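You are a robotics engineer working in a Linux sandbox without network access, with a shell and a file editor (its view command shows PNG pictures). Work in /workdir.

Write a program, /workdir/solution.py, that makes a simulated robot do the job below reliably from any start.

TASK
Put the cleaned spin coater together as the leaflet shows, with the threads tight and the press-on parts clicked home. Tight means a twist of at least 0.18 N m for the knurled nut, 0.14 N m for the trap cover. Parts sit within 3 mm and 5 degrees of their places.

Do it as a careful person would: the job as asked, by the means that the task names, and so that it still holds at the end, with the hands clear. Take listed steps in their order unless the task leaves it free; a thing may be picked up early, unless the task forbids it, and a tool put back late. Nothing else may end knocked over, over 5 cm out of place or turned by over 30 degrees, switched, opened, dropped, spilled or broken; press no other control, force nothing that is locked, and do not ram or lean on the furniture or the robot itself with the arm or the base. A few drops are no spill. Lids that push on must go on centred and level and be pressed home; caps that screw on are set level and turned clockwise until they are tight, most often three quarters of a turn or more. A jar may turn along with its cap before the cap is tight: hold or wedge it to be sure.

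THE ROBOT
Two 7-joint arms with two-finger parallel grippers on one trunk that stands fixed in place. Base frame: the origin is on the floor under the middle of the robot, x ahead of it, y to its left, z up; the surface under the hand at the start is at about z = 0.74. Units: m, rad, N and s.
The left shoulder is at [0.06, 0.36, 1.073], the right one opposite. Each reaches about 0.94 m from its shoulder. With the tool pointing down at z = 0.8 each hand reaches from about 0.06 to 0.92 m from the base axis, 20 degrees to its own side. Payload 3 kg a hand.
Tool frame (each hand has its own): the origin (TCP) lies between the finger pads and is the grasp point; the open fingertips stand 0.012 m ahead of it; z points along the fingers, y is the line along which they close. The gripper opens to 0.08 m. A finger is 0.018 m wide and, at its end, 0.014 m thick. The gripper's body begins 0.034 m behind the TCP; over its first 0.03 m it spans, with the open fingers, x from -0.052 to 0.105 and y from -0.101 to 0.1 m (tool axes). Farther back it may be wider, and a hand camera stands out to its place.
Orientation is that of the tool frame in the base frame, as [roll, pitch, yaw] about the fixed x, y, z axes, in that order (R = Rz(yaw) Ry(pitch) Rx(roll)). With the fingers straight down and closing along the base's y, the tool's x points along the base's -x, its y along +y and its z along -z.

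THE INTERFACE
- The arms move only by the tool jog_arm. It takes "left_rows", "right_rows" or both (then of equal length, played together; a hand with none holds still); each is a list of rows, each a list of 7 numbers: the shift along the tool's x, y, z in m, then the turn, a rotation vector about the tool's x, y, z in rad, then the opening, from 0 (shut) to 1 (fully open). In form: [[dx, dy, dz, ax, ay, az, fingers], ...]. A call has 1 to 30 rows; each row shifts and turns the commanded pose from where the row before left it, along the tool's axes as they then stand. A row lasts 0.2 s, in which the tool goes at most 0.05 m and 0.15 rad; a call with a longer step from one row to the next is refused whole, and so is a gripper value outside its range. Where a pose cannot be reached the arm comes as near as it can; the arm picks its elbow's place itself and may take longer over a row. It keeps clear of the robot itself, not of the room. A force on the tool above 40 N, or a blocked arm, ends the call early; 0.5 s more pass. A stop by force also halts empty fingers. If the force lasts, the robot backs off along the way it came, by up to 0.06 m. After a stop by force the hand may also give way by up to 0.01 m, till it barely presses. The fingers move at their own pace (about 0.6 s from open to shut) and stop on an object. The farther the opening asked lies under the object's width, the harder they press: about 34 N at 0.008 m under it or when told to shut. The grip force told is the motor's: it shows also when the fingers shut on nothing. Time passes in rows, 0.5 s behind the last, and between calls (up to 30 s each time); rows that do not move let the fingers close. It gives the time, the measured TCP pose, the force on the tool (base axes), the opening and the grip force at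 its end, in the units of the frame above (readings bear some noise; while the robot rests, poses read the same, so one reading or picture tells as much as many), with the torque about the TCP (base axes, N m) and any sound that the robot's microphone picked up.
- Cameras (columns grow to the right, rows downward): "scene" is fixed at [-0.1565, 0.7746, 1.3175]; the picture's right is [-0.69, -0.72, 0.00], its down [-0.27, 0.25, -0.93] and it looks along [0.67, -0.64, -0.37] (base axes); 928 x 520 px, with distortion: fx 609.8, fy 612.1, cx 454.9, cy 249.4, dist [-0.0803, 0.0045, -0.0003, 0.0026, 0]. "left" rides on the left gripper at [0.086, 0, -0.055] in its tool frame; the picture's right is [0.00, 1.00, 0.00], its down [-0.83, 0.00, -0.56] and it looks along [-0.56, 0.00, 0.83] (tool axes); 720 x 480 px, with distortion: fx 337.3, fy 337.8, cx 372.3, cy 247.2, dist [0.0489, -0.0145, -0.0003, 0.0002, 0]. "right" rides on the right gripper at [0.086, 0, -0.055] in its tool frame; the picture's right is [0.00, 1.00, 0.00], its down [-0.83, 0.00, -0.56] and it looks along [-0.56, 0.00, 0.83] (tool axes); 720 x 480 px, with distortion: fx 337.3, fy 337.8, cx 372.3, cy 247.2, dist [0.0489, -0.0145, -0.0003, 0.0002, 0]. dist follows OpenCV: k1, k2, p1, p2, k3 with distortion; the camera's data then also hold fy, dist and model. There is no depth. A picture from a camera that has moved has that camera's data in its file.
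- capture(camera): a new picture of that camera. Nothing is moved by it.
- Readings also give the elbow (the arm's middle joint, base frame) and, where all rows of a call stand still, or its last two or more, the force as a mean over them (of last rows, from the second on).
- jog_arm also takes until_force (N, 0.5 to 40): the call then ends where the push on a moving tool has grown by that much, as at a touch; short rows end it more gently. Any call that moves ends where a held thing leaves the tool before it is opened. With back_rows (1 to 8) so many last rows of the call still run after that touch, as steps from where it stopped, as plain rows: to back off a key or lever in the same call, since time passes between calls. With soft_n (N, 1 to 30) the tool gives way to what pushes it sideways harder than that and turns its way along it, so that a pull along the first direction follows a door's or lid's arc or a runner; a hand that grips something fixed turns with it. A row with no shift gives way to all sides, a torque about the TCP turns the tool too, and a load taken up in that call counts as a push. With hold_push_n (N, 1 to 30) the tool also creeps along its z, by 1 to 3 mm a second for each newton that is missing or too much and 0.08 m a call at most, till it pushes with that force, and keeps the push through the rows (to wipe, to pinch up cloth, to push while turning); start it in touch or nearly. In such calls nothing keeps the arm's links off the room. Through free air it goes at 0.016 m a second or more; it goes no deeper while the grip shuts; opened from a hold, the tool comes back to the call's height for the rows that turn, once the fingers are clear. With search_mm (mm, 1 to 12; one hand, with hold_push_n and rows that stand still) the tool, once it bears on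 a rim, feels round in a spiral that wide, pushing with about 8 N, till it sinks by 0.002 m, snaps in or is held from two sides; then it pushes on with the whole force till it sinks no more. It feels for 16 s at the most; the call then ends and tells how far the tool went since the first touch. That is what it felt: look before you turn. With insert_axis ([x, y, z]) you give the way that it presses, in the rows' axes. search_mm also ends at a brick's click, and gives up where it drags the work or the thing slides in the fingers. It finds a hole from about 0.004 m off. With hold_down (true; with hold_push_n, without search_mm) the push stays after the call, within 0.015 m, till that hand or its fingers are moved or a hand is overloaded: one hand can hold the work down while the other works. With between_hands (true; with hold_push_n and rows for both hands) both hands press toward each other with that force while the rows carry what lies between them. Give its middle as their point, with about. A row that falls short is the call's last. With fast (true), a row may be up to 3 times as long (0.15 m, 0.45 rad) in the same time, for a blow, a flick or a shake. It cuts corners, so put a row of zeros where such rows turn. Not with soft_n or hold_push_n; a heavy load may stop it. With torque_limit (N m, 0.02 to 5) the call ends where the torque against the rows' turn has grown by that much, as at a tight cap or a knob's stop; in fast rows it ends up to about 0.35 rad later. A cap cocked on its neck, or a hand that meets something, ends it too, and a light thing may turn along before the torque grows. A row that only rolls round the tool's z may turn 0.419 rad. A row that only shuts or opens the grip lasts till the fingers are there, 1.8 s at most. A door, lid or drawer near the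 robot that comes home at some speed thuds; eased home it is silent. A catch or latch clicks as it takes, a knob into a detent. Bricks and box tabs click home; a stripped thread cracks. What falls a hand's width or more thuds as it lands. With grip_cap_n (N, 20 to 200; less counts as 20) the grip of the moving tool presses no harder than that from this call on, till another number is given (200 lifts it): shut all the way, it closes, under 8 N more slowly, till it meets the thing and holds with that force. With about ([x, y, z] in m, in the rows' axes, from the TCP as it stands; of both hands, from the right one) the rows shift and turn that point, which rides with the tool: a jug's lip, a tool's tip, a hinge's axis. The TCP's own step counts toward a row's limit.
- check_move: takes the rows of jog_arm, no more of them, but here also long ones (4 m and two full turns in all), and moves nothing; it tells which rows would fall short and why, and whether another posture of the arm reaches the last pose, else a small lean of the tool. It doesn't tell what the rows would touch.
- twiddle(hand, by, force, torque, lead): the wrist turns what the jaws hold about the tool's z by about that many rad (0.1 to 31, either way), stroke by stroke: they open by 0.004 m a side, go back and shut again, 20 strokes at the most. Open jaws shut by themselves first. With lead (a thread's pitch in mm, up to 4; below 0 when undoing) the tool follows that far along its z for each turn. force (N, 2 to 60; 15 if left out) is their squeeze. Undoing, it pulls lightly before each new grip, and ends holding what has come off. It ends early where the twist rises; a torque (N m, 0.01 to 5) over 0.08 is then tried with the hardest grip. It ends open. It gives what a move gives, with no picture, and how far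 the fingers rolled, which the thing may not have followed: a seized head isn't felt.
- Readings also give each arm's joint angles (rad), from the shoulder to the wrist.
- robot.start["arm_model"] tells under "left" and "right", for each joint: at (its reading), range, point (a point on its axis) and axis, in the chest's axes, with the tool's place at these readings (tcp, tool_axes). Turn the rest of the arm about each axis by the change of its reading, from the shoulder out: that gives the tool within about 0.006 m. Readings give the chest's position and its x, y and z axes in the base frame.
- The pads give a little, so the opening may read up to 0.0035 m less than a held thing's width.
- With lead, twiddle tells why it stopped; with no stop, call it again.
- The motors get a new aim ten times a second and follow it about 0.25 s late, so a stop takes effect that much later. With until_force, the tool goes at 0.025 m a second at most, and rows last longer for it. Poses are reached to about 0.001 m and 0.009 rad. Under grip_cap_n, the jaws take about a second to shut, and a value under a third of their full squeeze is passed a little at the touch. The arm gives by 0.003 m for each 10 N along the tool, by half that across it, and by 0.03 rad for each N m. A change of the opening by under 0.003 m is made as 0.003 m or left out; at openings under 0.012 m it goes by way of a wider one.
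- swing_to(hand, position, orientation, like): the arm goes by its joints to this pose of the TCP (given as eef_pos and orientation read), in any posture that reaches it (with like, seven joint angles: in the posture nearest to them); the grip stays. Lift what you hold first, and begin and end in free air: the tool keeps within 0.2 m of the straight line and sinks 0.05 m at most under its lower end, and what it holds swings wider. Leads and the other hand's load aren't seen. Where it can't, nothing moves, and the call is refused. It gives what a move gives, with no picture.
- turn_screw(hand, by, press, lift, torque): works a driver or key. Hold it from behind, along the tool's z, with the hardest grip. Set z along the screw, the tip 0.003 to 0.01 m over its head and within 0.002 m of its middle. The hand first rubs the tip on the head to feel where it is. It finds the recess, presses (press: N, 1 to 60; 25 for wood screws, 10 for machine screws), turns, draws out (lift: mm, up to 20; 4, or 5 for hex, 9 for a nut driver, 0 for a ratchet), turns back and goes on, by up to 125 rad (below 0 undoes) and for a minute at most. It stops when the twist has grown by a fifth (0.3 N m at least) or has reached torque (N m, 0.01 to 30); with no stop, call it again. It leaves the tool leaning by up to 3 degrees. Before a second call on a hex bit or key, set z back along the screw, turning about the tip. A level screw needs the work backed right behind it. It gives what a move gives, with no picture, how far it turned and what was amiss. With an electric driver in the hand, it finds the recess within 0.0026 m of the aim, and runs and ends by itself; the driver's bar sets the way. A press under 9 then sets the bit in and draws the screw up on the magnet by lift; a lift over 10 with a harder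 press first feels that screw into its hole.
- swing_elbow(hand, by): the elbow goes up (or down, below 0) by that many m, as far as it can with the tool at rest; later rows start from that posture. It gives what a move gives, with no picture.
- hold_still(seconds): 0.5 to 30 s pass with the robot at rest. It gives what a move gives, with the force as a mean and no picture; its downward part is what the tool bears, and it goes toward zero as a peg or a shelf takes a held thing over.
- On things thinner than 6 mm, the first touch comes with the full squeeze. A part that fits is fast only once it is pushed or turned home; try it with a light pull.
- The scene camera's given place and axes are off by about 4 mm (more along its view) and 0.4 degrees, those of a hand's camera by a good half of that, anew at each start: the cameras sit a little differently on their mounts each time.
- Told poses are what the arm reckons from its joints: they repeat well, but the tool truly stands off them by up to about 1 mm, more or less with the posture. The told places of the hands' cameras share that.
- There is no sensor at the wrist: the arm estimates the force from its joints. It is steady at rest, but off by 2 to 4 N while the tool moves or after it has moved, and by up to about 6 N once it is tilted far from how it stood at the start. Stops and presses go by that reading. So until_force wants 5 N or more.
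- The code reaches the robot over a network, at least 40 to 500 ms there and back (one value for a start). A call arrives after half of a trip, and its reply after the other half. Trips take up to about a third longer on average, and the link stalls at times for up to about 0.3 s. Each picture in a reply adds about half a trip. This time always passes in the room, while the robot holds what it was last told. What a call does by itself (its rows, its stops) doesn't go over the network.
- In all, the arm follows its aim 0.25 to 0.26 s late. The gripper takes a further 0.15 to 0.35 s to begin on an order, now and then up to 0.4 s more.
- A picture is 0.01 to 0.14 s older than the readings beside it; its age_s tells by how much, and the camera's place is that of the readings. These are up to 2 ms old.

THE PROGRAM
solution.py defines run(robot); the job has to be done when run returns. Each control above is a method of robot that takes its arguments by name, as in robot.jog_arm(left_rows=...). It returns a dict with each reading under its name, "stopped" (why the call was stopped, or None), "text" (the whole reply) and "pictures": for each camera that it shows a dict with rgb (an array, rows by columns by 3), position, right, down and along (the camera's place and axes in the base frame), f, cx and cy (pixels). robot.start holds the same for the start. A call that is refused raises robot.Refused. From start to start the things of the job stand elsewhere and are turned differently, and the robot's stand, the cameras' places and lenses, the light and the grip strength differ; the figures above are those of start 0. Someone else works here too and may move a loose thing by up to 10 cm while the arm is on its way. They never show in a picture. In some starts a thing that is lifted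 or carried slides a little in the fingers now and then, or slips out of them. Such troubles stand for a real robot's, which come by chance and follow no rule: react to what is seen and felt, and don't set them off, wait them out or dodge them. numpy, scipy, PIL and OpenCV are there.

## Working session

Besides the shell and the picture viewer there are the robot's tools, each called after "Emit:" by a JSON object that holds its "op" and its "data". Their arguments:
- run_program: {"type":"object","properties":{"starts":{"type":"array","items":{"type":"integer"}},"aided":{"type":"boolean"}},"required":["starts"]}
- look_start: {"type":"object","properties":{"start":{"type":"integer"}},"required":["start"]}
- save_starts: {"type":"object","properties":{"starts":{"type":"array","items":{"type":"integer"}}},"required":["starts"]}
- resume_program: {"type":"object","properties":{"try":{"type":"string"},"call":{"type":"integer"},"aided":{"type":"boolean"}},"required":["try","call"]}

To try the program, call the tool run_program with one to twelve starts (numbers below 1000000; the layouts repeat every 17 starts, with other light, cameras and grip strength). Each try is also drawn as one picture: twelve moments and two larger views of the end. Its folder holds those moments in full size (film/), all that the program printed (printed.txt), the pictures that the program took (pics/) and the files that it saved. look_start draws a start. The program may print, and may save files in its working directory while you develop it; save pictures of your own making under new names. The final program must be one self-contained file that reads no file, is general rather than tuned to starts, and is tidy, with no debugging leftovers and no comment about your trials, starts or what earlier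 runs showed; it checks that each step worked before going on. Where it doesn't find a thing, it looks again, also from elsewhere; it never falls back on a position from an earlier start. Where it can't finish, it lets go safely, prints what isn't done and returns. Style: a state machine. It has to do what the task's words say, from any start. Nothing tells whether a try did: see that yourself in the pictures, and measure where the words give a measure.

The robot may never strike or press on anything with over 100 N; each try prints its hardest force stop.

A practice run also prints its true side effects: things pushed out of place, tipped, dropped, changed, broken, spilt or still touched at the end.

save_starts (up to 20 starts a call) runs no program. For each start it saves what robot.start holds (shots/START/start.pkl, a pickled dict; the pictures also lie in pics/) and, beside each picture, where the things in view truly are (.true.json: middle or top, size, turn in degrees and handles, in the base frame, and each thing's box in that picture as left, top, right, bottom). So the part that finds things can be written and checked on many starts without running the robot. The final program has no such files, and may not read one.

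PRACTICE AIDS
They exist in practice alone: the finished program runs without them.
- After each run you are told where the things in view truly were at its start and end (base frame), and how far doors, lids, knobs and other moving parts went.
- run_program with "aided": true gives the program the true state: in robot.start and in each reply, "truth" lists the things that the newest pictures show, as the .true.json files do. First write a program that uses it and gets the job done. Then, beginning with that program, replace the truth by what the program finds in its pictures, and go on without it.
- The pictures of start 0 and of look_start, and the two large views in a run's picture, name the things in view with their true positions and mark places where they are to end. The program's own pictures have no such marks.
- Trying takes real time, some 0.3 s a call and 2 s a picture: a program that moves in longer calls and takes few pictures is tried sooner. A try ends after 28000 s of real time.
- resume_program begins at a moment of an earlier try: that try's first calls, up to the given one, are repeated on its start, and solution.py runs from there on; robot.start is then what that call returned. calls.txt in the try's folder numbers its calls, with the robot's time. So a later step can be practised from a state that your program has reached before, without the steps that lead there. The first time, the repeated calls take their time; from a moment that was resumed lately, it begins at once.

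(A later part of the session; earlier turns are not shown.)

```bash
cd /workdir && sed -n 1,300p src/g_planner.py
```

```text
# --------------------------------------------------------------------------------------
# What is known of the table, and how to move among it
# --------------------------------------------------------------------------------------

AMPLE, COMFORTABLE, TIGHT, SCANT = 7 * MM, 4.5 * MM, 3 * MM, 1.5 * MM
HIGH = 1.08
STANDOFF = 0.065
OVER_MOUTH = 0.055
FOREARM = 0.068
EASY_REACH = 0.76
LEANS = (0, 8, -8, 15, -15, 25, -25, 35, 45)
SPINS = [upright(0, 0, 0, angle) for angle in np.radians(np.arange(0, 360, 10))]
PARKED_HAND = [Block((-110, -110, -12), (110, 110, 400))]
SHOULDER = [Block((-110, -110, -330), (110, 110, 400))]

# Ways to push the base, in its frame: where the fingers set out, their heading and their opening.
WALL_SHOVES = [((-175, 0, 50), 0, 80), ((175, 0, 50), 180, 80), ((0, -125, 50), 90, 80), ((0, 125, 50), -90, 80)]
SPINDLE_SHOVE = ((-20, 0, 80), 180, 22)
SHORT_OF_TOUCH = 6 * MM


def park_pose(side):
    return frame((0.34, side * 0.58, HIGH), DOWN)


@dataclass
class Target:
    """Where a part is to be put: at any of some poses, straight down from `depth` above them."""

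    poses: list
    depth: float = 0.0
    final: bool = False


@dataclass
class Bench:
    """Where everything stands. The poses of mounted parts are kept in the base's frame."""

    base: Body = None
    surroundings: list = field(default_factory=list)
    loose: dict = field(default_factory=dict)
    mounted: dict = field(default_factory=dict)

    def on_base(self, name):
        return Body(PARTS[name].solids, self.base.pose @ self.mounted[name])

    def assembly(self, but=None):
        return [self.base, *(self.on_base(name) for name in self.mounted if name != but)]

    def scattered(self, but=None):
        return [*self.surroundings, *(body for name, body in self.loose.items() if name != but)]

    def obstacles(self, but=None):
        return self.assembly(but) + self.scattered(but)

    def goal(self, part):
        """The part's pose when it is home."""
        if part.host not in self.mounted:
            return self.base.pose @ part.home
        host = self.on_base(part.host).pose @ inverse(PARTS[part.host].home) @ part.home
        return upright(*host[:2, 3], (self.base.pose @ part.home)[2, 3], heading(self.base.pose))

    def target(self, part):
        return Target([self.goal(part) @ spin for spin in spins_of(part)], (part.mouth - part.seat) * MM, True)


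@dataclass
class Way:
    """A few tool poses to pass, the first being the one that matters, and the room left there."""

    merit: float
    room: float
    poses: np.ndarray
    posture: np.ndarray


@dataclass
class Plan:
    """How to move a part. Without a target, it is handed over to the other arm."""

    merit: float
    arm: Arm
    pick: Way
    width: float
    target: Target = None


@dataclass
class Shove:
    """How to push the base along the table."""

    arm: Arm
    way: Way
    opening: float
    shift: np.ndarray


def roomy(plan, room):
    return plan is not None and plan.pick.room > room


def spins_of(part):
    """The turns about its axis that leave the part as it is."""
    return SPINS[:1] if part.offsets else SPINS


def tip_drop(lean):
    """How many mm lower the fingertips' corner comes when the tool leans by so many degrees."""
    return 12 * np.cos(np.radians(lean)) + 9 * abs(np.sin(np.radians(lean))) - 12


def upright_holds(part):
    """Ways to hold the part from its top, easiest first: a cost, the tool in its frame, the width."""
    grips = [(rank + order / 2, (x, 0, grip + tip_drop(lean)), lean, yaw, 0, part.width)
             for rank, grip in enumerate(part.grips) for order, x in enumerate(part.offsets or (0,))
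             for yaw in (0, np.pi)[:1 + bool(part.offsets)] for lean in LEANS]
    if part.wall:
        radius, grip, thickness = part.wall
        grips += [(3 * bool(part.grips), (0, 0, grip + tip_drop(lean)), lean, 0, side * radius, thickness)
                  for side in (-1, 1) for lean in LEANS]
    holds = [((rank + abs(lean) / 10) * MM,
              frame(np.array(point) * MM, tool_axes(yaw, np.radians(lean))) @ frame((0, aside * MM, 0)),
              width * MM) for rank, point, lean, yaw, aside, width in grips]
    return sorted(holds, key=lambda hold: hold[0])


def toppled_holds(part, pose, strict):
    """The same for a part on its side or upside down; if strict, those fit to put it in with."""
    tilt, holds = angle_between(pose[:3, 2], UP), []
    heights = np.array(part.grips) * MM if strict else np.arange(-6 * MM, part.height + 7 * MM, 3.5 * MM)
    sides, rolls = ((1, -1), (0,) if strict else (0, -0.17, 0.17)) if lies(pose) else ((1,), (0,))
    for (rank, height), side, lean, roll in itertools.product(enumerate(heights), sides, LEANS, rolls):
        tool = frame(height * UP, tool_axes(roll + np.pi * (side < 0), side * tilt + np.radians(lean)))
        sunk = TABLE + SCANT - carry(pose @ tool, finger_points(2 * part.radius + SLACK))[:, 2].min()
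        tool = back(tool, max(sunk, 0) / np.cos(np.radians(lean)))
        width, length = pinch(part, tool)
        if length > 4.5 * MM and NARROWEST < width < FULL_OPENING - SLACK:
            cost = rank * strict + (side > 0) + abs(lean) / 10 + 3 * bool(roll) + max(12 - length / MM, 0) / 2
            holds.append((cost * MM, tool, width))
    return sorted(holds, key=lambda hold: hold[0])


def pinch(part, tool):
    """The part's width between the pads of a tool in its frame, and along what length they touch it."""
    across, _, along = carry(tool, PAD).T
    heights, index = np.unique(np.round(along / (0.5 * MM)) * 0.5 * MM, return_inverse=True)
    halves = np.sqrt(np.maximum(part.radii(heights)[index] ** 2 - across ** 2, 0))
    touched = along[(halves > halves.max() - 0.3 * MM) & (np.abs(across) < MM)]
    return 2 * halves.max(), np.ptp(touched) if touched.size else 0.0


def spread(poses, points):
    """The points as carried by each of the poses."""
    return np.vstack([carry(pose, points) for pose in poses])


def drawn_out(tool, opening):
    """The points that the open hand passes on its way to the tool's pose, or from it."""
    return spread([back(tool, distance) for distance in (0, 0.012, 0.025, 0.045)], hand_points(opening))


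def hand_room(hand, lowest, passed, bodies):
    """The room round the hand at its lowest pose, above that, and at other poses that it passes."""
    room = clearance(carry(lowest, hand), bodies, AMPLE)
    if room > SCANT:
        rising = [shifted(lowest, height * MM * UP) for height in (6, 20, 40, 60)]
        room = clearance(spread([*rising, *passed], hand), bodies, AMPLE)
    if room > SCANT:
        above = [shifted(pose, height * UP) for pose in passed[-2:] for height in (0.04, 0.09, 0.15)]
        room = clearance(spread(above, hand[::3]), bodies, room) if above else room
    return room


def forearm_room(arm, joints, bodies):
    """The room round the forearm and the wrist in each of some postures."""
    _, _, pivots, axes = arm.linkage.forward(np.atleast_2d(joints))
    points = [*np.linspace(pivots[:, 3], pivots[:, 5], 14), pivots[:, 6],
              *(pivots[:, 5] + side * 0.055 * axes[:, 5] for side in (-1, 1))]
    return clearance(np.vstack(points), bodies, FOREARM + 0.03) - FOREARM


def strains(arm, ways):
    """The postures along each of some ways, and what they cost: without end if they are out of reach."""
    first, reached = arm.postures(ways[:, 0])
    joints = [first]
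    for poses in ways.transpose(1, 0, 2, 3)[1:]:
        joints.append(joints[-1].copy())
        if reached.any():
            joints[-1][reached], still = arm.postures(poses[reached], joints[-1][reached])
            reached[reached] = still
    joints = np.stack(joints, 1)
    ease = np.minimum(joints - arm.linkage.low, arm.linkage.high - joints).min((1, 2))
    costs = (np.clip(1 - ease / 0.2, 0, 1) + 0.2 * np.abs(first[:, 6] + 0.4) + np.abs(first[:, 4])) * MM
    return joints, np.where(reached, costs, np.inf)


def best_way(arm, ways, room_of, bodies):
    """Of some ways the one that is in easy reach all along and leaves most room."""
    ways, best = np.array(ways), None
    joints, costs = strains(arm, ways)
    for index in np.argsort(costs)[:np.isfinite(costs).sum()]:
        if best and best.merit >= AMPLE - costs[index]:
            break
        room = min(forearm_room(arm, joints[index], bodies), AMPLE)
        room = min(room, room_of(ways[index])) if room > SCANT else room
        if room > SCANT and (not best or room - costs[index] > best.merit):
            best = Way(room - costs[index], room, ways[index], joints[index, -1])
    return best


def lifted(arm, pose, posture, height):
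    """The pose raised to that height and drawn in as far as that takes; its posture; whether it is in reach."""
    inward = unit((arm.linkage.pivots[0] - pose[:3, 3]) * (1, 1, 0))
    poses = [shifted(pose, max(height - pose[2, 3], 0) * (UP + slant * inward)) for slant in (0, 0.3, 0.6, 1)]
    joints, reached = arm.postures(poses, [posture] * len(poses))
    return poses[reached.argmax()], joints[reached.argmax()], reached.any()


class Planner:
    """Chooses hands, grasps and ways."""

    def __init__(self, bench, arms):
        self.bench, self.arms = bench, arms

    def supposing(self, **changes):
        return Planner(replace(self.bench, **changes), self.arms)

    def other(self, arm):
        return self.arms[arm is self.arms[0]]

    def around(self, arm, but=None, hand=None):
        """What this arm has to keep clear of; the other hand is parked unless it is given."""
        other = self.other(arm)
        return [*self.bench.obstacles(but), Body(SHOULDER, frame(other.linkage.pivots[0])),
                hand or Body(PARKED_HAND, frame(park_pose(other.side)[:3, 3]))]

    # ---- Taking and putting

    @staticmethod
    def grasps(part, body, strict=False):
        """For each way to hold the body: its cost, the tool poses that take it so, the hold, the width."""
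        pose = squared(body.pose)
        for cost, tool, width in upright_holds(part) if stands(pose) else toppled_holds(part, pose, strict):
            sunk = TABLE + SCANT - carry(pose @ tool, finger_points(width + SLACK))[:, 2].min()
            tool = back(tool, max(sunk, 0) / -(pose @ tool)[2, 2])
            tools = [pose @ spin @ tool for spin in (SPINS[:1] if lies(pose) else spins_of(part))]
            if (carry(tools[0], PALM)[:, 2].min() > TABLE + TIGHT
                    and clearance(drawn_out(tools[0], width + SLACK), [body]) > SCANT):
                yield cost, tools, inverse(tool), width

    def picking(self, arm, part, tools, width):
        """The best of some tool poses to take the part with.

        The way's poses: at the grasp, lifted, and standing off.
        """
        bodies, hand = self.around(arm, part.name), hand_points(width + SLACK)

        def room_of(way):
            return hand_room(hand, way[0], [back(way[0], 0.02), back(way[0], 0.04), *way[1:]], bodies)

        ways = [(tool, shifted(tool, 0.06 * UP), back(tool, STANDOFF)) for tool in tools]
        return best_way(arm, ways, room_of, bodies)

    def placing(self, arm, part, hold, width, target):
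        """The best way to bring the part, which lies at `hold` in the tool, to the target.

        The way's poses: home, over the target, drawn back from home, and with the target in view.
        """
        bodies, hand = self.around(arm, part.name), hand_points(width + RELEASE)
        load = Body(part.solids, hold).skin

        def room_of(way):
            home, over, away, view = way
            between = shifted(over, (view - over)[:3, 3] / 2)
            room = hand_room(hand, home, [back(home, 0.02), over, between, away, view], bodies)
            if room > SCANT:
                room = min(room, clearance(spread([over, between, view], load), bodies) - 5 * MM)
            return min(room, carry(home, PALM)[:, 2].min() - TABLE)

        ways = []
        for pose in target.poses:
            home = pose @ inverse(hold)
            over = shifted(home, (target.depth + OVER_MOUTH) * UP)
            if home[2, 2] > -0.6:
                aside = (0, 0.06 * arm.side * np.sign(home[2, 0]), -0.1)
            else:
                aside = (-min(np.abs(load[:, 0]).max(), 0.06), 0.035 * bool(part.offsets), 0)
            ways.append((home, over, back(home, 0.045), over @ frame(aside) if target.final else over))
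        return best_way(arm, ways, room_of, bodies) if home[2, :3] @ GAZE < -0.25 else None

    def transfer(self, part, target, active):
        """The best hand and grasp to bring the part to the target."""
        best = None
        for cost, tools, hold, width in self.grasps(part, self.bench.loose[part.name], target.final):
            if best and best.merit >= AMPLE - cost - 1.5 * MM:
                break
            for arm in self.arms:
                pick = self.picking(arm, part, tools, width)
```

```bash
cd /workdir && sed -n 300,600p src/g_planner.py
```

```text
                pick = self.picking(arm, part, tools, width)
                place = pick and self.placing(arm, part, hold, width, target)
                if place:
                    merit = pick.merit + place.merit - AMPLE - cost - 0.5 * MM * (arm is not active)
                    if not best or merit > best.merit:
                        best = Plan(merit, arm, pick, width, target)
        return best

    def can_move(self, part, room):
        """Whether the part can be brought on its way home with so much room round the hand that takes it."""
        return (any((pick := self.picking(arm, part, tools, width)) and pick.room > room
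                    for _, tools, _, width in self.grasps(part, self.bench.loose[part.name]) for arm in self.arms)
                and roomy(self.moving(part, None), room))

    def free_spots(self, part, pose):
        """Targets on the table, handy and clear of everything else, for the part tilted as at `pose`."""
        others = np.vstack([body.skin[:, :2] for body in self.bench.obstacles(part.name)])
        grid = np.array(list(itertools.product(np.arange(0.38, 0.7, 0.02), np.arange(-0.4, 0.41, 0.02))))
        room = np.array([np.linalg.norm(others - spot, axis=1).min() for spot in grid])
        room[HOUSING[0].distance(carry(inverse(self.bench.base.pose), np.c_[
            grid, np.full(len(grid), TABLE + 0.03)])) < 0] = 0
        merit = np.minimum(room, 0.14) - 0.05 * np.linalg.norm(grid - (0.5, 0), axis=1)
        merit[room < part.size / 2 + 0.025] = 0
        stance = standing(Body(part.solids, pose)).pose
        for _ in range(6 if stands(part.stances[0]) or not stands(pose) else 0):
            if merit.max() > 0:
                spot = grid[merit.argmax()]
                merit[np.linalg.norm(grid - spot, axis=1) < 0.12] = 0
                yield Target([frame((*spot, TABLE)) @ spin @ stance for spin in SPINS])

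    def fetching(self, part, active):
        """How to bring the part home: with one hand, or else, if it has toppled, through both."""
        return self.transfer(part, self.bench.target(part), active) or self.handing(part)

    def relay(self, part, active):
        """A transfer of the part to a spot on the table from which it can be brought home."""
        body = self.bench.loose[part.name]
        for target in self.free_spots(part, body.pose):
            there = self.supposing(loose=self.bench.loose | {part.name: Body(part.solids, target.poses[0])})
            if (first := self.transfer(part, target, active)) and there.fetching(part, active):
                return first
        return None

    def moving(self, part, active):
        """The part's next move on its way home."""
        return self.fetching(part, active) or self.relay(part, active)

    def setting_down(self, arm, part, hold, width):
        """A target on the table for the part in hand: upright, or else as it lay."""
        return next((target for pose in (np.eye(4), squared(self.bench.loose[part.name].pose))
                     for target in self.free_spots(part, pose) if self.placing(arm, part, hold, width, target)), None)

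    def clearing(self, part, active):
        """A neighbour that hems the part in, and a transfer that takes it out of the way."""
        loose = self.bench.loose
        gaps = {name: clearance(body.skin, [loose[part.name]], 0.12) for name, body in loose.items()}
        for name in sorted(gaps.keys() - {part.name}, key=gaps.get)[:3]:
            without = self.supposing(loose={key: body for key, body in loose.items() if key != name})
            if gaps[name] < 0.12 and without.can_move(part, TIGHT):
                for target in self.free_spots(PARTS[name], loose[name].pose):
                    if plan := self.transfer(PARTS[name], target, active):
                        return PARTS[name], plan
        return None

    # ---- Handing a toppled part over, so that the other hand has it by its top

    def handing(self, part):
        """A grasp of a toppled part from which the other hand can take it."""
        body, homes = self.bench.loose[part.name], {}
        for room in () if stands(body.pose) else (COMFORTABLE, SCANT):
            for _, tools, hold, width in self.grasps(part, body):
                for arm in self.arms if next(self.takeovers(part, hold, width), None) else ():
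                    pick = self.picking(arm, part, tools, width)
                    if pick and pick.room > room and self.meeting(arm, part, hold, width, homes):
                        return Plan(0, arm, pick, width)
        return None

    @staticmethod
    def takeovers(part, hold, width, room=TIGHT):
        """The upright holds, by number, that a second hand can get, and its pose in the first one's frame."""
        aligned = hold @ upright(0, 0, 0, heading(inverse(hold) @ SPINS[9]) - np.pi / 2)
        giver, leaving = hand_body(np.eye(4), width), drawn_out(np.eye(4), width + RELEASE)
        for number, (_, tool, its_width) in enumerate(upright_holds(part)):
            taker, coming = hand_body(np.eye(4), its_width), drawn_out(np.eye(4), its_width + SLACK)
            for spin in SPINS[9::18] + SPINS[::18]:
                pose = aligned @ spin @ tool
                if (clearance(carry(pose, coming), [giver], room) >= room
                        and clearance(leaving, [taker.moved(pose)], room) >= room):
                    yield number, pose

    def meeting(self, giver, part, hold, width, homes, room=TIGHT):
        """The giver's way to a handover, and the other arm's plan from there on.

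        `homes` keeps the target that each arm can reach with each upright hold.
        """
        taker, holds, offers = self.other(giver), upright_holds(part), []
        for number, pose in self.takeovers(part, hold, width, room):
            _, tool, its_width = holds[number]
            if (taker, number) not in homes:
                targets = itertools.chain([self.bench.target(part)], self.free_spots(part, np.eye(4)))
                homes[taker, number] = next((target for target in targets if self.placing(
                    taker, part, inverse(tool), its_width, target)), None)
            if target := homes[taker, number]:
                offers.append((pose, its_width, target))
        for pose, its_width, target in sorted(offers, key=lambda offer: not offer[2].final)[:6]:
            if ways := self.meeting_place(giver, part, hold, pose):
                return ways[0], Plan(0, taker, ways[1], its_width, target)
        return None

    def meeting_place(self, giver, part, hold, relative):
        """Ways for both arms to where, in free air, the second tool stands at `relative` to the first."""
        arms, hand, load = (giver, self.other(giver)), hand_points(FULL_OPENING), Body(part.solids, hold)
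        bodies = self.bench.obstacles(part.name)
        attitudes = [frame(rotation=turn(swerve * UP) @ turn((-giver.side * slant, 0, 0)) @ DOWN) @ spin
                     for swerve in (-0.4, 0, 0.4) for slant in np.radians((30, 50, 70, 90)) for spin in SPINS[::2]]
        attitudes = [pose for pose in attitudes
                     if (second := (pose @ relative)[:3, 2])[2] < 0.2 and giver.side * second[1] > 0.3]
        for z, y, x in itertools.product((0.93, 1.02, 1.12, 1.2), (0, -0.15, 0.15), (0.45, 0.55)):
            if not attitudes or clearance(np.array([(x, y, z)]), bodies, 0.13) < 0.13:
                continue
            tools = [shifted(pose, (x, y, z)) for pose in attitudes]
            ways = [np.array([(tool @ pose, back(tool @ pose, 0.09)) for tool in tools])
                    for pose in (np.eye(4), relative)]
            joints, costs = zip(*map(strains, arms, ways))
            for index in np.argsort(sum(costs))[:min(np.isfinite(sum(costs)).sum(), 12)]:
                points = np.vstack([load.moved(tools[index]).skin, *(spread(way[index], hand) for way in ways)])
                room = min(clearance(points, bodies), points[:, 2].min() - TABLE,
                           *(forearm_room(arm, postures[index], bodies) for arm, postures in zip(arms, joints)))
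                if room > 0.02:
                    return [Way(0, room, way[index], postures[index, -1]) for way, postures in zip(ways, joints)]
        return None

    # ---- Pushing the base

    def overreach(self, parts):
        """How far beyond easy reach the farthest of these parts' places lies."""
        places = np.array([self.bench.goal(part)[:2, 3] for part in parts])
        distances = [np.linalg.norm(places - arm.linkage.pivots[0, :2], axis=1) for arm in self.arms]
        return max(np.min(distances, axis=0).max() - EASY_REACH, 0.0)

    def slides(self, distances):
        """The free shifts of the base by these distances, shortest first, each with how to push and the outcome."""
        base, slides = self.bench.base, []
        for shove in WALL_SHOVES + [SPINDLE_SHOVE] * (not self.bench.mounted):
            direction = (base.pose @ upright(0, 0, 0, np.radians(shove[1])))[:3, 0]
            for distance in distances:
                moved = base.moved(frame(distance * direction))
                crowd = np.vstack([body.skin for body in self.bench.scattered()] + [UP])
                if clearance(crowd, [moved]) < 0.012 or moved.skin[:, 0].min() < 0.28:
                    break
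                slides.append((distance * direction, shove, self.supposing(base=moved)))
        return sorted(slides, key=lambda slide: np.linalg.norm(slide[0]))

    def shoving(self, shift, shove):
        """The best way to push the base by `shift`.

        The way's poses: just short of touching, at the end, drawn back from there, and standing off.
        """
        (start, course, opening), base, offers = shove, self.bench.base, []
        hand, fingers = hand_points(opening * MM), finger_points(opening * MM)
        pushed, tools = Body(HOUSING if shove in WALL_SHOVES else FIXTURES[:1], base.pose), []
        for yaw, lean, aside in itertools.product((0, 180), LEANS, (0, -0.3, 0.3) if shove in WALL_SHOVES else (0,)):
            tool = base.pose @ frame((start + tip_drop(lean) * UP) * MM,
                                     tool_axes(np.radians(course + yaw), np.radians(lean)))
            tool = tool @ frame((0, aside * opening * MM, 0))
            for _ in range(4):
                low = carry(tool, fingers[fingers[:, 2] > -0.015])
                tool = shifted(tool, (clearance(low, [pushed]) - SHORT_OF_TOUCH) * unit(shift))
            if clearance(drawn_out(tool, opening * MM), self.bench.assembly()) > TIGHT:
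                tools.append((abs(lean) + 30 * abs(aside), tool))
        for cost, tool in tools:
            end = shifted(tool, shift)
            poses = np.array([tool, end, back(end, STANDOFF), back(tool, STANDOFF)])
            passed = spread([*poses, *(shifted(tool, share * shift) for share in (0.25, 0.5, 0.75))], hand)
            for arm in self.arms:
                (joints,), (strain,) = strains(arm, poses[None])
                after = self.supposing(base=base.moved(frame(shift)))
                room = min(clearance(passed, self.bench.scattered()),
                           forearm_room(arm, joints[[0, 3]], self.around(arm)),
                           forearm_room(arm, joints[[1, 2]], after.around(arm)))
                if np.isfinite(strain) and room > COMFORTABLE:
                    way = Way(-strain - cost * MM / 10, room, poses, joints[-1])
                    offers.append(Shove(arm, way, opening * MM, shift))
        return max(offers, key=lambda offer: offer.way.merit, default=None)

    def drawing_near(self, parts):
        """A push that brings the places of these parts nearer, if they are too far off."""
        now = self.overreach(parts)
        slides = self.slides(np.arange(0.02, 0.21, 0.02)) if now else []
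        for shift, shove, after in sorted(slides, key=lambda slide: slide[2].overreach(parts)):
            if after.overreach(parts) <= max(now - 0.02, 0) and (way := self.shoving(shift, shove)):
                return way
        return None

    def making_room(self, part, parts):
        """A push that frees a part which the base hems in."""
        for shift, shove, after in self.slides((0.04, 0.07, 0.1, 0.14)):
            if after.overreach(parts) <= self.overreach(parts) and after.can_move(part, COMFORTABLE):
                if way := self.shoving(shift, shove):
                    return way
        return None

    # ---- Looking, turning and travelling

    def lookouts(self, arm, point):
        """Poses and postures at the point, or as near as the arm gets, that look down all round."""
        shoulder = arm.linkage.pivots[0, :2]
        way = point[:2] - shoulder
        spot = (*(shoulder + unit(way) * min(np.linalg.norm(way), 0.72)), point[2])
        poses = [frame(spot, tool_axes(np.arctan2(way[1], way[0]) + arm.side * roll))
                 for roll in (-2.7, -1.6, -0.5, 0.6, 1.6)]
        bodies, hand = self.around(arm), hand_points(FULL_OPENING)
        return [(pose, joints) for pose, joints, reached in zip(poses, *arm.postures(poses)) if reached
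                and min(clearance(carry(pose, hand), bodies), forearm_room(arm, joints, bodies)) > 0.015]

    def viewpoints(self, spot):
        """An arm, and its lookouts as low over the spot as it finds enough of them."""
        arms = sorted(self.arms, key=lambda arm: np.linalg.norm(spot - arm.linkage.pivots[0]))
        for height, arm in itertools.product((0.1, 0.14, 0.2, 0.27, HIGH - spot[2]), arms):
            if len(lookouts := self.lookouts(arm, spot + height * UP)) > 2:
                break
        return arm, lookouts

    def strokes(self, arm, part, goal):
        """The longest free turn of the upright tool round a threaded part: first pose, posture, angle."""
        bodies, hand = self.around(arm, part.name), hand_points(part.width * MM + SLACK)
        pace = np.radians(7.5)
        tool = goal @ frame(part.grips[0] * MM * UP, DOWN)
        (middle,), _ = arm.postures([tool])
        rolls = np.arange(arm.linkage.low[6] + 0.2, arm.linkage.high[6] - 0.2, pace)
        sense = np.sign(arm.linkage.axes[6] @ arm.linkage.tool[:3, 2])
        rolls = rolls[::int(sense)]
        tools = [tool @ upright(0, 0, 0, sense * (roll - middle[6])) for roll in rolls]
        joints, reached = arm.postures(tools, [(*middle[:6], roll) for roll in rolls])
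        longest, run = [], []
        for index, pose in enumerate(tools):
            free = reached[index] and min(hand_room(hand, pose, [], bodies),
                                          forearm_room(arm, joints[index], bodies)) > 5 * MM
            run = run + [index] if free else []
            longest = max(longest, run, key=len)
        return (tools[longest[0]], joints[longest[0]], pace * (len(longest) - 1)) if longest else None

    def travel(self, arm, goal, posture=None, load=np.zeros((0, 3)), but=None):
        """Raises the tool no more than it takes to clear everything, swings over, and comes down."""
        if posture is None:
            (posture,), _ = arm.postures([goal])
        other = self.other(arm)
        bodies = self.around(arm, but, hand_body(other.pose, other.opening)) if self.bench.base else []
        points, routes = np.vstack([hand_points(arm.opening)[::2], load]), []
        leaflet_known = any(body.solids is LEAFLET for body in self.bench.surroundings)
        lowest = min(arm.pose[2, 3], goal[2, 3]) if leaflet_known else HIGH
        for height in np.arange(lowest, HIGH + 0.19, 0.03):
            start, first, _ = lifted(arm, arm.pose, arm.told("joint angles"), height)
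            end, last, reached = lifted(arm, goal, posture, height)
            joints = np.linspace(first, last, int(np.abs(last - first).max() / 0.05) + 2)
            slants = [np.linspace(low, high, 9)[1:] for low, high in ((arm.pose, start), (goal, end))
                      if np.linalg.norm((high - low)[:2, 3]) > MM]
            swept = spread(itertools.chain(arm.linkage.poses(joints), *slants), points)
            room = min(clearance(swept, bodies), forearm_room(arm, joints, bodies), swept[:, 2].min() - TABLE)
            if reached:
                routes.append((room, start, end, last))
                if room > 0.025:
                    break
        room, start, end, last = max(routes, key=lambda route: route[0], default=(0, goal, goal, posture))
        if room < 5 * MM:
            raise Setback("there is no free way for the arm")
        if start[2, 3] > arm.pose[2, 3] + MM:
            arm.move(start)
        arm.swing(end, last)
        arm.move(goal, step=0.03)
```

```bash
cd /workdir && sed -n 1,290p src/h_job.py
```

```text
# --------------------------------------------------------------------------------------
# The job, as a state machine
# --------------------------------------------------------------------------------------

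STATIONS = [(0.34, 0.58), (0.53, 0.58), (0.72, 0.58), (0.74, 0.34), (0.72, 0.10),
            (0.53, 0.10), (0.53, 0.34), (0.34, 0.10), (0.34, 0.34)]
STATION_SHIFTS = [(0, 0), (0.04, -0.06), (-0.03, 0.06)]
MOST_SETBACKS, MOST_PLANS = 7, 14   # for one part
MOST_SHOVES = 5
SEEN, FAINT = 0.38, 0.28            # the support from which on a thing counts as seen, or just barely


class State(Enum):
    SURVEY = auto()      # picture the table and find the base
    CALIBRATE = auto()   # learn how the cameras sit on the hands
    FIND = auto()        # find the loose parts in those pictures
    SEEK = auto()        # look from near for a part that lies, has toppled or was moved
    CHOOSE = auto()      # plan the leaflet's next step
    SHOVE = auto()       # push the base to where there is reach and room
    APPROACH = auto()    # look at the part from near
    GRASP = auto()
    OFFER = auto()       # hold a toppled part out to the other hand
    TAKE = auto()        # take it by its top with that hand
    BRING = auto()       # bring it over its place and look at both
    INSERT = auto()
    RELEASE = auto()
    PRESS = auto()       # press it home with the fingertips if it has not clicked in the grip
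    INSPECT = auto()
    SCREW = auto()
    RECOVER = auto()
    FINISH = auto()
    DONE = auto()


class Job:
    """Each state is a method that does one step, checks it and returns the next state."""

    def __init__(self, robot):
        reading = dict(robot.start)
        self.robot = robot
        self.arms = [Arm(robot, "left", reading), Arm(robot, "right", reading)]
        self.bench = Bench()
        self.planner = Planner(self.bench, self.arms)
        self.steps = list(PARTS.values())   # what is still to be done, in the leaflet's order
        self.part = self.steps[0]           # the part in hand, or about to be
        self.arm = self.arms[1]             # the arm at work; the other one is parked
        self.setbacks, self.plans = Counter(), Counter()
        self.surveys = self.shoves = 0
        self.failed = None                  # the state of the last setback since the last survey
        self.calibrated = False
        self.views = []
        self.lost = {}                      # where parts were before they went missing
        self.leads = []                     # where they may be now
        self.push = self.plan = self.handover = self.way = None
        self.hold = None                    # the part's pose in the tool, while it is held
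        self.unscrewed = 0.0                # rad that a threaded part is still to be turned

    @property
    def held(self):
        return Body(self.part.solids, self.arm.pose @ self.hold)

    @property
    def foot(self):
        """The height of the held part's foot over the table, in mm."""
        return (self.held.pose[2, 3] - self.bench.base.pose[2, 3]) / MM

    def run(self, state=State.SURVEY):
        while state is not State.DONE:
            try:
                state = getattr(self, state.name.lower())()
            except (Setback, self.robot.Refused) as setback:
                hopeless, self.failed = self.note(setback) > MOST_SETBACKS + 2, state
                state = State.DONE if state is State.FINISH else State.FINISH if hopeless else State.RECOVER
        left = ", ".join(part.name for part in self.steps)
        print(f"Not done: {left}." if left else "The spin coater is put together.")

    def note(self, setback):
        """Reports a setback; tells how many the present part has had."""
        print(f"{self.part.name}: {setback}")
        self.setbacks[self.part.name] += 1
        return self.setbacks[self.part.name]

    # ---- Knowing the table

    def survey(self):
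        shift = STATION_SHIFTS[self.surveys % len(STATION_SHIFTS)]
        self.surveys += 1
        self.views, self.failed = [], None
        for arm in sorted(self.arms, key=lambda arm: arm is self.arm):
            self.park(self.take_turn(arm))
            for x, y in np.add(STATIONS, shift):
                self.planner.travel(arm, frame((x, arm.side * y, HIGH), DOWN))
                self.views.append(arm.look())
        if self.bench.base is None or self.refit_base(self.views, spans=freedom(14, 14, yaw=8)) < SEEN:
            base = find_base(self.views, Sweep(self.views))
            if base is None:
                raise Setback("the base was not found")
            self.bench.base = base
        return State.FIND if self.calibrated else State.CALIBRATE

    def calibrate(self):
        bench = self.bench
        far = {arm: [view for view in self.views if view.arm is arm] for arm in self.arms}
        for arm in self.arms:
            bench.base, _ = fit_camera(arm, far[arm], bench.base)
        bench.surroundings = find_surroundings(self.views, Sweep(self.views), bench.base)
        over_post = carry(bench.base.pose, np.array([*POST, 255]) * MM)
        for arm in self.arms[::-1]:
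            near = self.look_round(arm, self.planner.lookouts(arm, over_post))
            bench.base, share = fit_camera(arm, far[arm] + near, bench.base)
            if share < SEEN:
                raise Setback("the base does not show where it was found")
        self.calibrated = True
        return State.FIND

    def find(self):
        bench, sweep = self.bench, Sweep(self.views)
        bench.surroundings = find_surroundings(self.views, sweep, bench.base)
        last, bench.loose = bench.loose, {}
        for name, body in last.items():
            fitted, share, _ = examine(self.views, body, bench.obstacles())
            if share > 0.35 and name != self.part.name:
                bench.loose[name] = fitted
            else:
                self.lost[name] = body.ground
        unknown = [part for part in self.missing() if part.name not in self.lost and stands(part.stances[0])]
        bench.loose |= find_upright(self.views, sweep, unknown, bench)
        del sweep
        self.leads = find_leads(self.views, self.missing(), self.lost, bench)
        return State.SEEK

    def seek(self):
        if not self.leads:
            return State.CHOOSE
        spot, others, offers = self.leads[0][1], self.bench.obstacles(), []
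        views = self.look_round(*self.planner.viewpoints(spot))
        for part, its_spot in self.leads:
            if np.linalg.norm(its_spot - spot) < 0.02 and part not in (offer[1] for offer in offers):
                body, merit = find_resting(views, part, its_spot, others, 6)
                offers.append((merit + 0.1 * np.log(part.size) if merit > FAINT else -np.inf, part, body))
        merit, part, body = max(offers, key=lambda offer: offer[0])
        self.leads = [lead for lead in self.leads if np.linalg.norm(lead[1] - spot) >= 0.02]
        if np.isfinite(merit):
            self.leads = [lead for lead in self.leads if lead[0] is not part]
            if part.tube and part.name in self.lost:
                body = min(body, end_for_end(part, body),
                           key=lambda way: np.linalg.norm(way.pose[:3, 3] - self.lost[part.name]))
            self.bench.loose[part.name] = body
        return State.SEEK

    def missing(self):
        return [part for part in self.steps if part.name not in self.bench.mounted | self.bench.loose]

    def look_round(self, arm, lookouts):
        views = []
        for pose, posture in lookouts:
            self.planner.travel(self.take_turn(arm), pose, posture)
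            views.append(arm.look())
        return views

    def refit_base(self, views, hiding=(), spans=freedom(3, 3)):
        """Fits the base with all that is on it to the views; tells how well they bear it out."""
        self.bench.base.pose[2, 3] = TABLE
        bodies = self.bench.assembly()
        pivot = frame(self.bench.goal(self.part)[:3, 3])
        motion, share = settle(views, bodies, hiding, freedom(2, 2, 0.5, yaw=0.5), spans, pivot)
        if share > SEEN:
            self.bench.base = self.bench.base.moved(motion)
        return share

    def check_base(self, view, hiding=()):
        if self.refit_base([view], hiding) < SEEN:
            raise Setback("the base does not show where it was")

    def refit(self, body, views, others, span=0.0, rise=0.0):
        """The body, which stands on something level, fitted to the views, and its support."""
        turning = lies(body.pose) or isinstance(body.solids[0], Block)
        motion, share = settle(views, [body], others, freedom(2, 2, rise, yaw=2 * turning),
                               freedom(span, span, yaw=3 * turning) if span else None)
        return body.moved(motion), share

    # ---- Making ready for the next step

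    def choose(self):
        if not self.steps:
            return State.FINISH
        planner, self.part = self.planner, self.steps[0]
        part, may_shove = self.part, self.shoves < MOST_SHOVES
        self.plans[part.name] += 1
        if self.plans[part.name] > MOST_PLANS or self.setbacks[part.name] >= MOST_SETBACKS:
            return State.FINISH
        if part.name in self.bench.mounted:
            return State.SCREW
        if part.name not in self.bench.loose:
            raise Setback("it was not found")
        self.push = may_shove and planner.drawing_near(self.steps)
        if not self.push:
            self.plan = planner.moving(part, self.arm)
            if not roomy(self.plan, TIGHT):
                if clearing := planner.clearing(part, self.arm):
                    self.part, self.plan = clearing
                else:
                    self.push = may_shove and planner.making_room(part, self.steps)
        if not self.push and not self.plan:
            raise Setback("there is no way to take it")
        return State.SHOVE if self.push else State.APPROACH

    def shove(self):
        push, bench = self.push, self.bench
        arm, course = self.take_turn(push.arm), unit(push.shift)
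        start = inverse(bench.base.pose) @ push.way.poses[0]
        self.shoves += 1
        arm.ask_opening(push.opening)
        self.planner.travel(arm, push.way.poses[-1], push.way.posture)
        self.check_base(arm.look())
        start = bench.base.pose @ start
        arm.close_in(start)
        pushed, distance = -np.inf, np.linalg.norm(push.shift)
        for _ in range(15):
            stopped = arm.feel((start - arm.pose)[:3, 3] + (distance + SHORT_OF_TOUCH) * course, 36)
            before, pushed = pushed, (arm.pose - start)[:3, 3] @ course - SHORT_OF_TOUCH
            if not stopped or pushed > distance - 5 * MM or pushed < before + 2 * MM:
                break
        bench.base = bench.base.moved(frame(max(pushed, 0) * course))
        arm.move(shifted(arm.pose, -SHORT_OF_TOUCH * course))
        arm.move(back(arm.pose, STANDOFF), step=0.02)
        return State.SURVEY

    # ---- Fetching a part

    def approach(self):
        name, pick = self.part.name, self.plan.pick
        arm = self.take_turn(self.plan.arm)
        arm.ask_opening(self.plan.width + SLACK)
        self.planner.travel(arm, pick.poses[-1], pick.posture)
        self.views = [arm.look()]
        expected, others = self.bench.loose[name], self.bench.obstacles(name)
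        body, share = self.refit(expected, self.views, others, span=8)
        if name in self.lost and not self.part.tube:
            flipped, _ = self.refit(end_for_end(self.part, body), self.views, others, span=2)
            body, share = likelier(self.views, [body, flipped], others)
        if share < SEEN:
            raise Setback("it is not where it was seen")
        self.bench.loose[name] = body
        if np.linalg.norm((body.pose - expected.pose)[:3, 3]) > 5 * MM:
            return State.CHOOSE
        pick.poses = body.pose @ inverse(expected.pose) @ pick.poses
        return State.GRASP

    def grasp(self):
        arm, name = self.arm, self.part.name
        others = self.bench.obstacles(name)
        arm.close_in(self.plan.pick.poses[0])
        self.views.append(arm.look())
        body, share = self.refit(self.bench.loose[name], self.views, others, rise=0.7)
        if min(share, support(sights_of(self.views[-1:], [body], others))) < FAINT:
            raise Setback("it does not lie between the fingers")
        self.bench.loose[name] = body
        arm.shut()
        if not arm.grips(self.plan.width):
            raise Setback("the fingers did not close on it")
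        body, _ = self.refit(body, [arm.look()], others, span=2)
        self.hold = inverse(arm.pose) @ squared(body.pose)
        arm.move(shifted(arm.pose, 0.06 * UP), step=0.02)
        return State.BRING if self.plan.target else State.OFFER

    def offer(self):
        arm, part, width = self.arm, self.part, self.plan.width
        self.check_grip()
        self.has_slid(arm.look())
        self.way, self.handover = (self.planner.meeting(arm, part, self.hold, width, {})
                                   or self.planner.meeting(arm, part, self.hold, width, {}, SCANT) or (None, None))
        if self.way is None:
            raise Setback("it cannot be handed over as it is held")
        self.planner.travel(arm, self.way.poses[0], self.way.posture, Body(part.solids, self.hold).skin, part.name)
        if self.has_slid(arm.look()):
            return State.OFFER
        self.handover.pick.poses = arm.pose @ inverse(self.way.poses[0]) @ self.handover.pick.poses
        return State.TAKE

    def take(self):
        giver, taker, plan = self.arm, self.handover.arm, self.handover
        hold, views = inverse(plan.pick.poses[0]) @ self.held.pose, []
        taker.ask_opening(plan.width + SLACK)
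        self.planner.travel(taker, plan.pick.poses[-1], plan.pick.posture, but=self.part.name)
        for distance in (0.06, 0.03, 0.03):
            views.append(taker.look())
            motion, share = settle(views, [self.held], [hand_body(giver.pose, giver.opening)],
```

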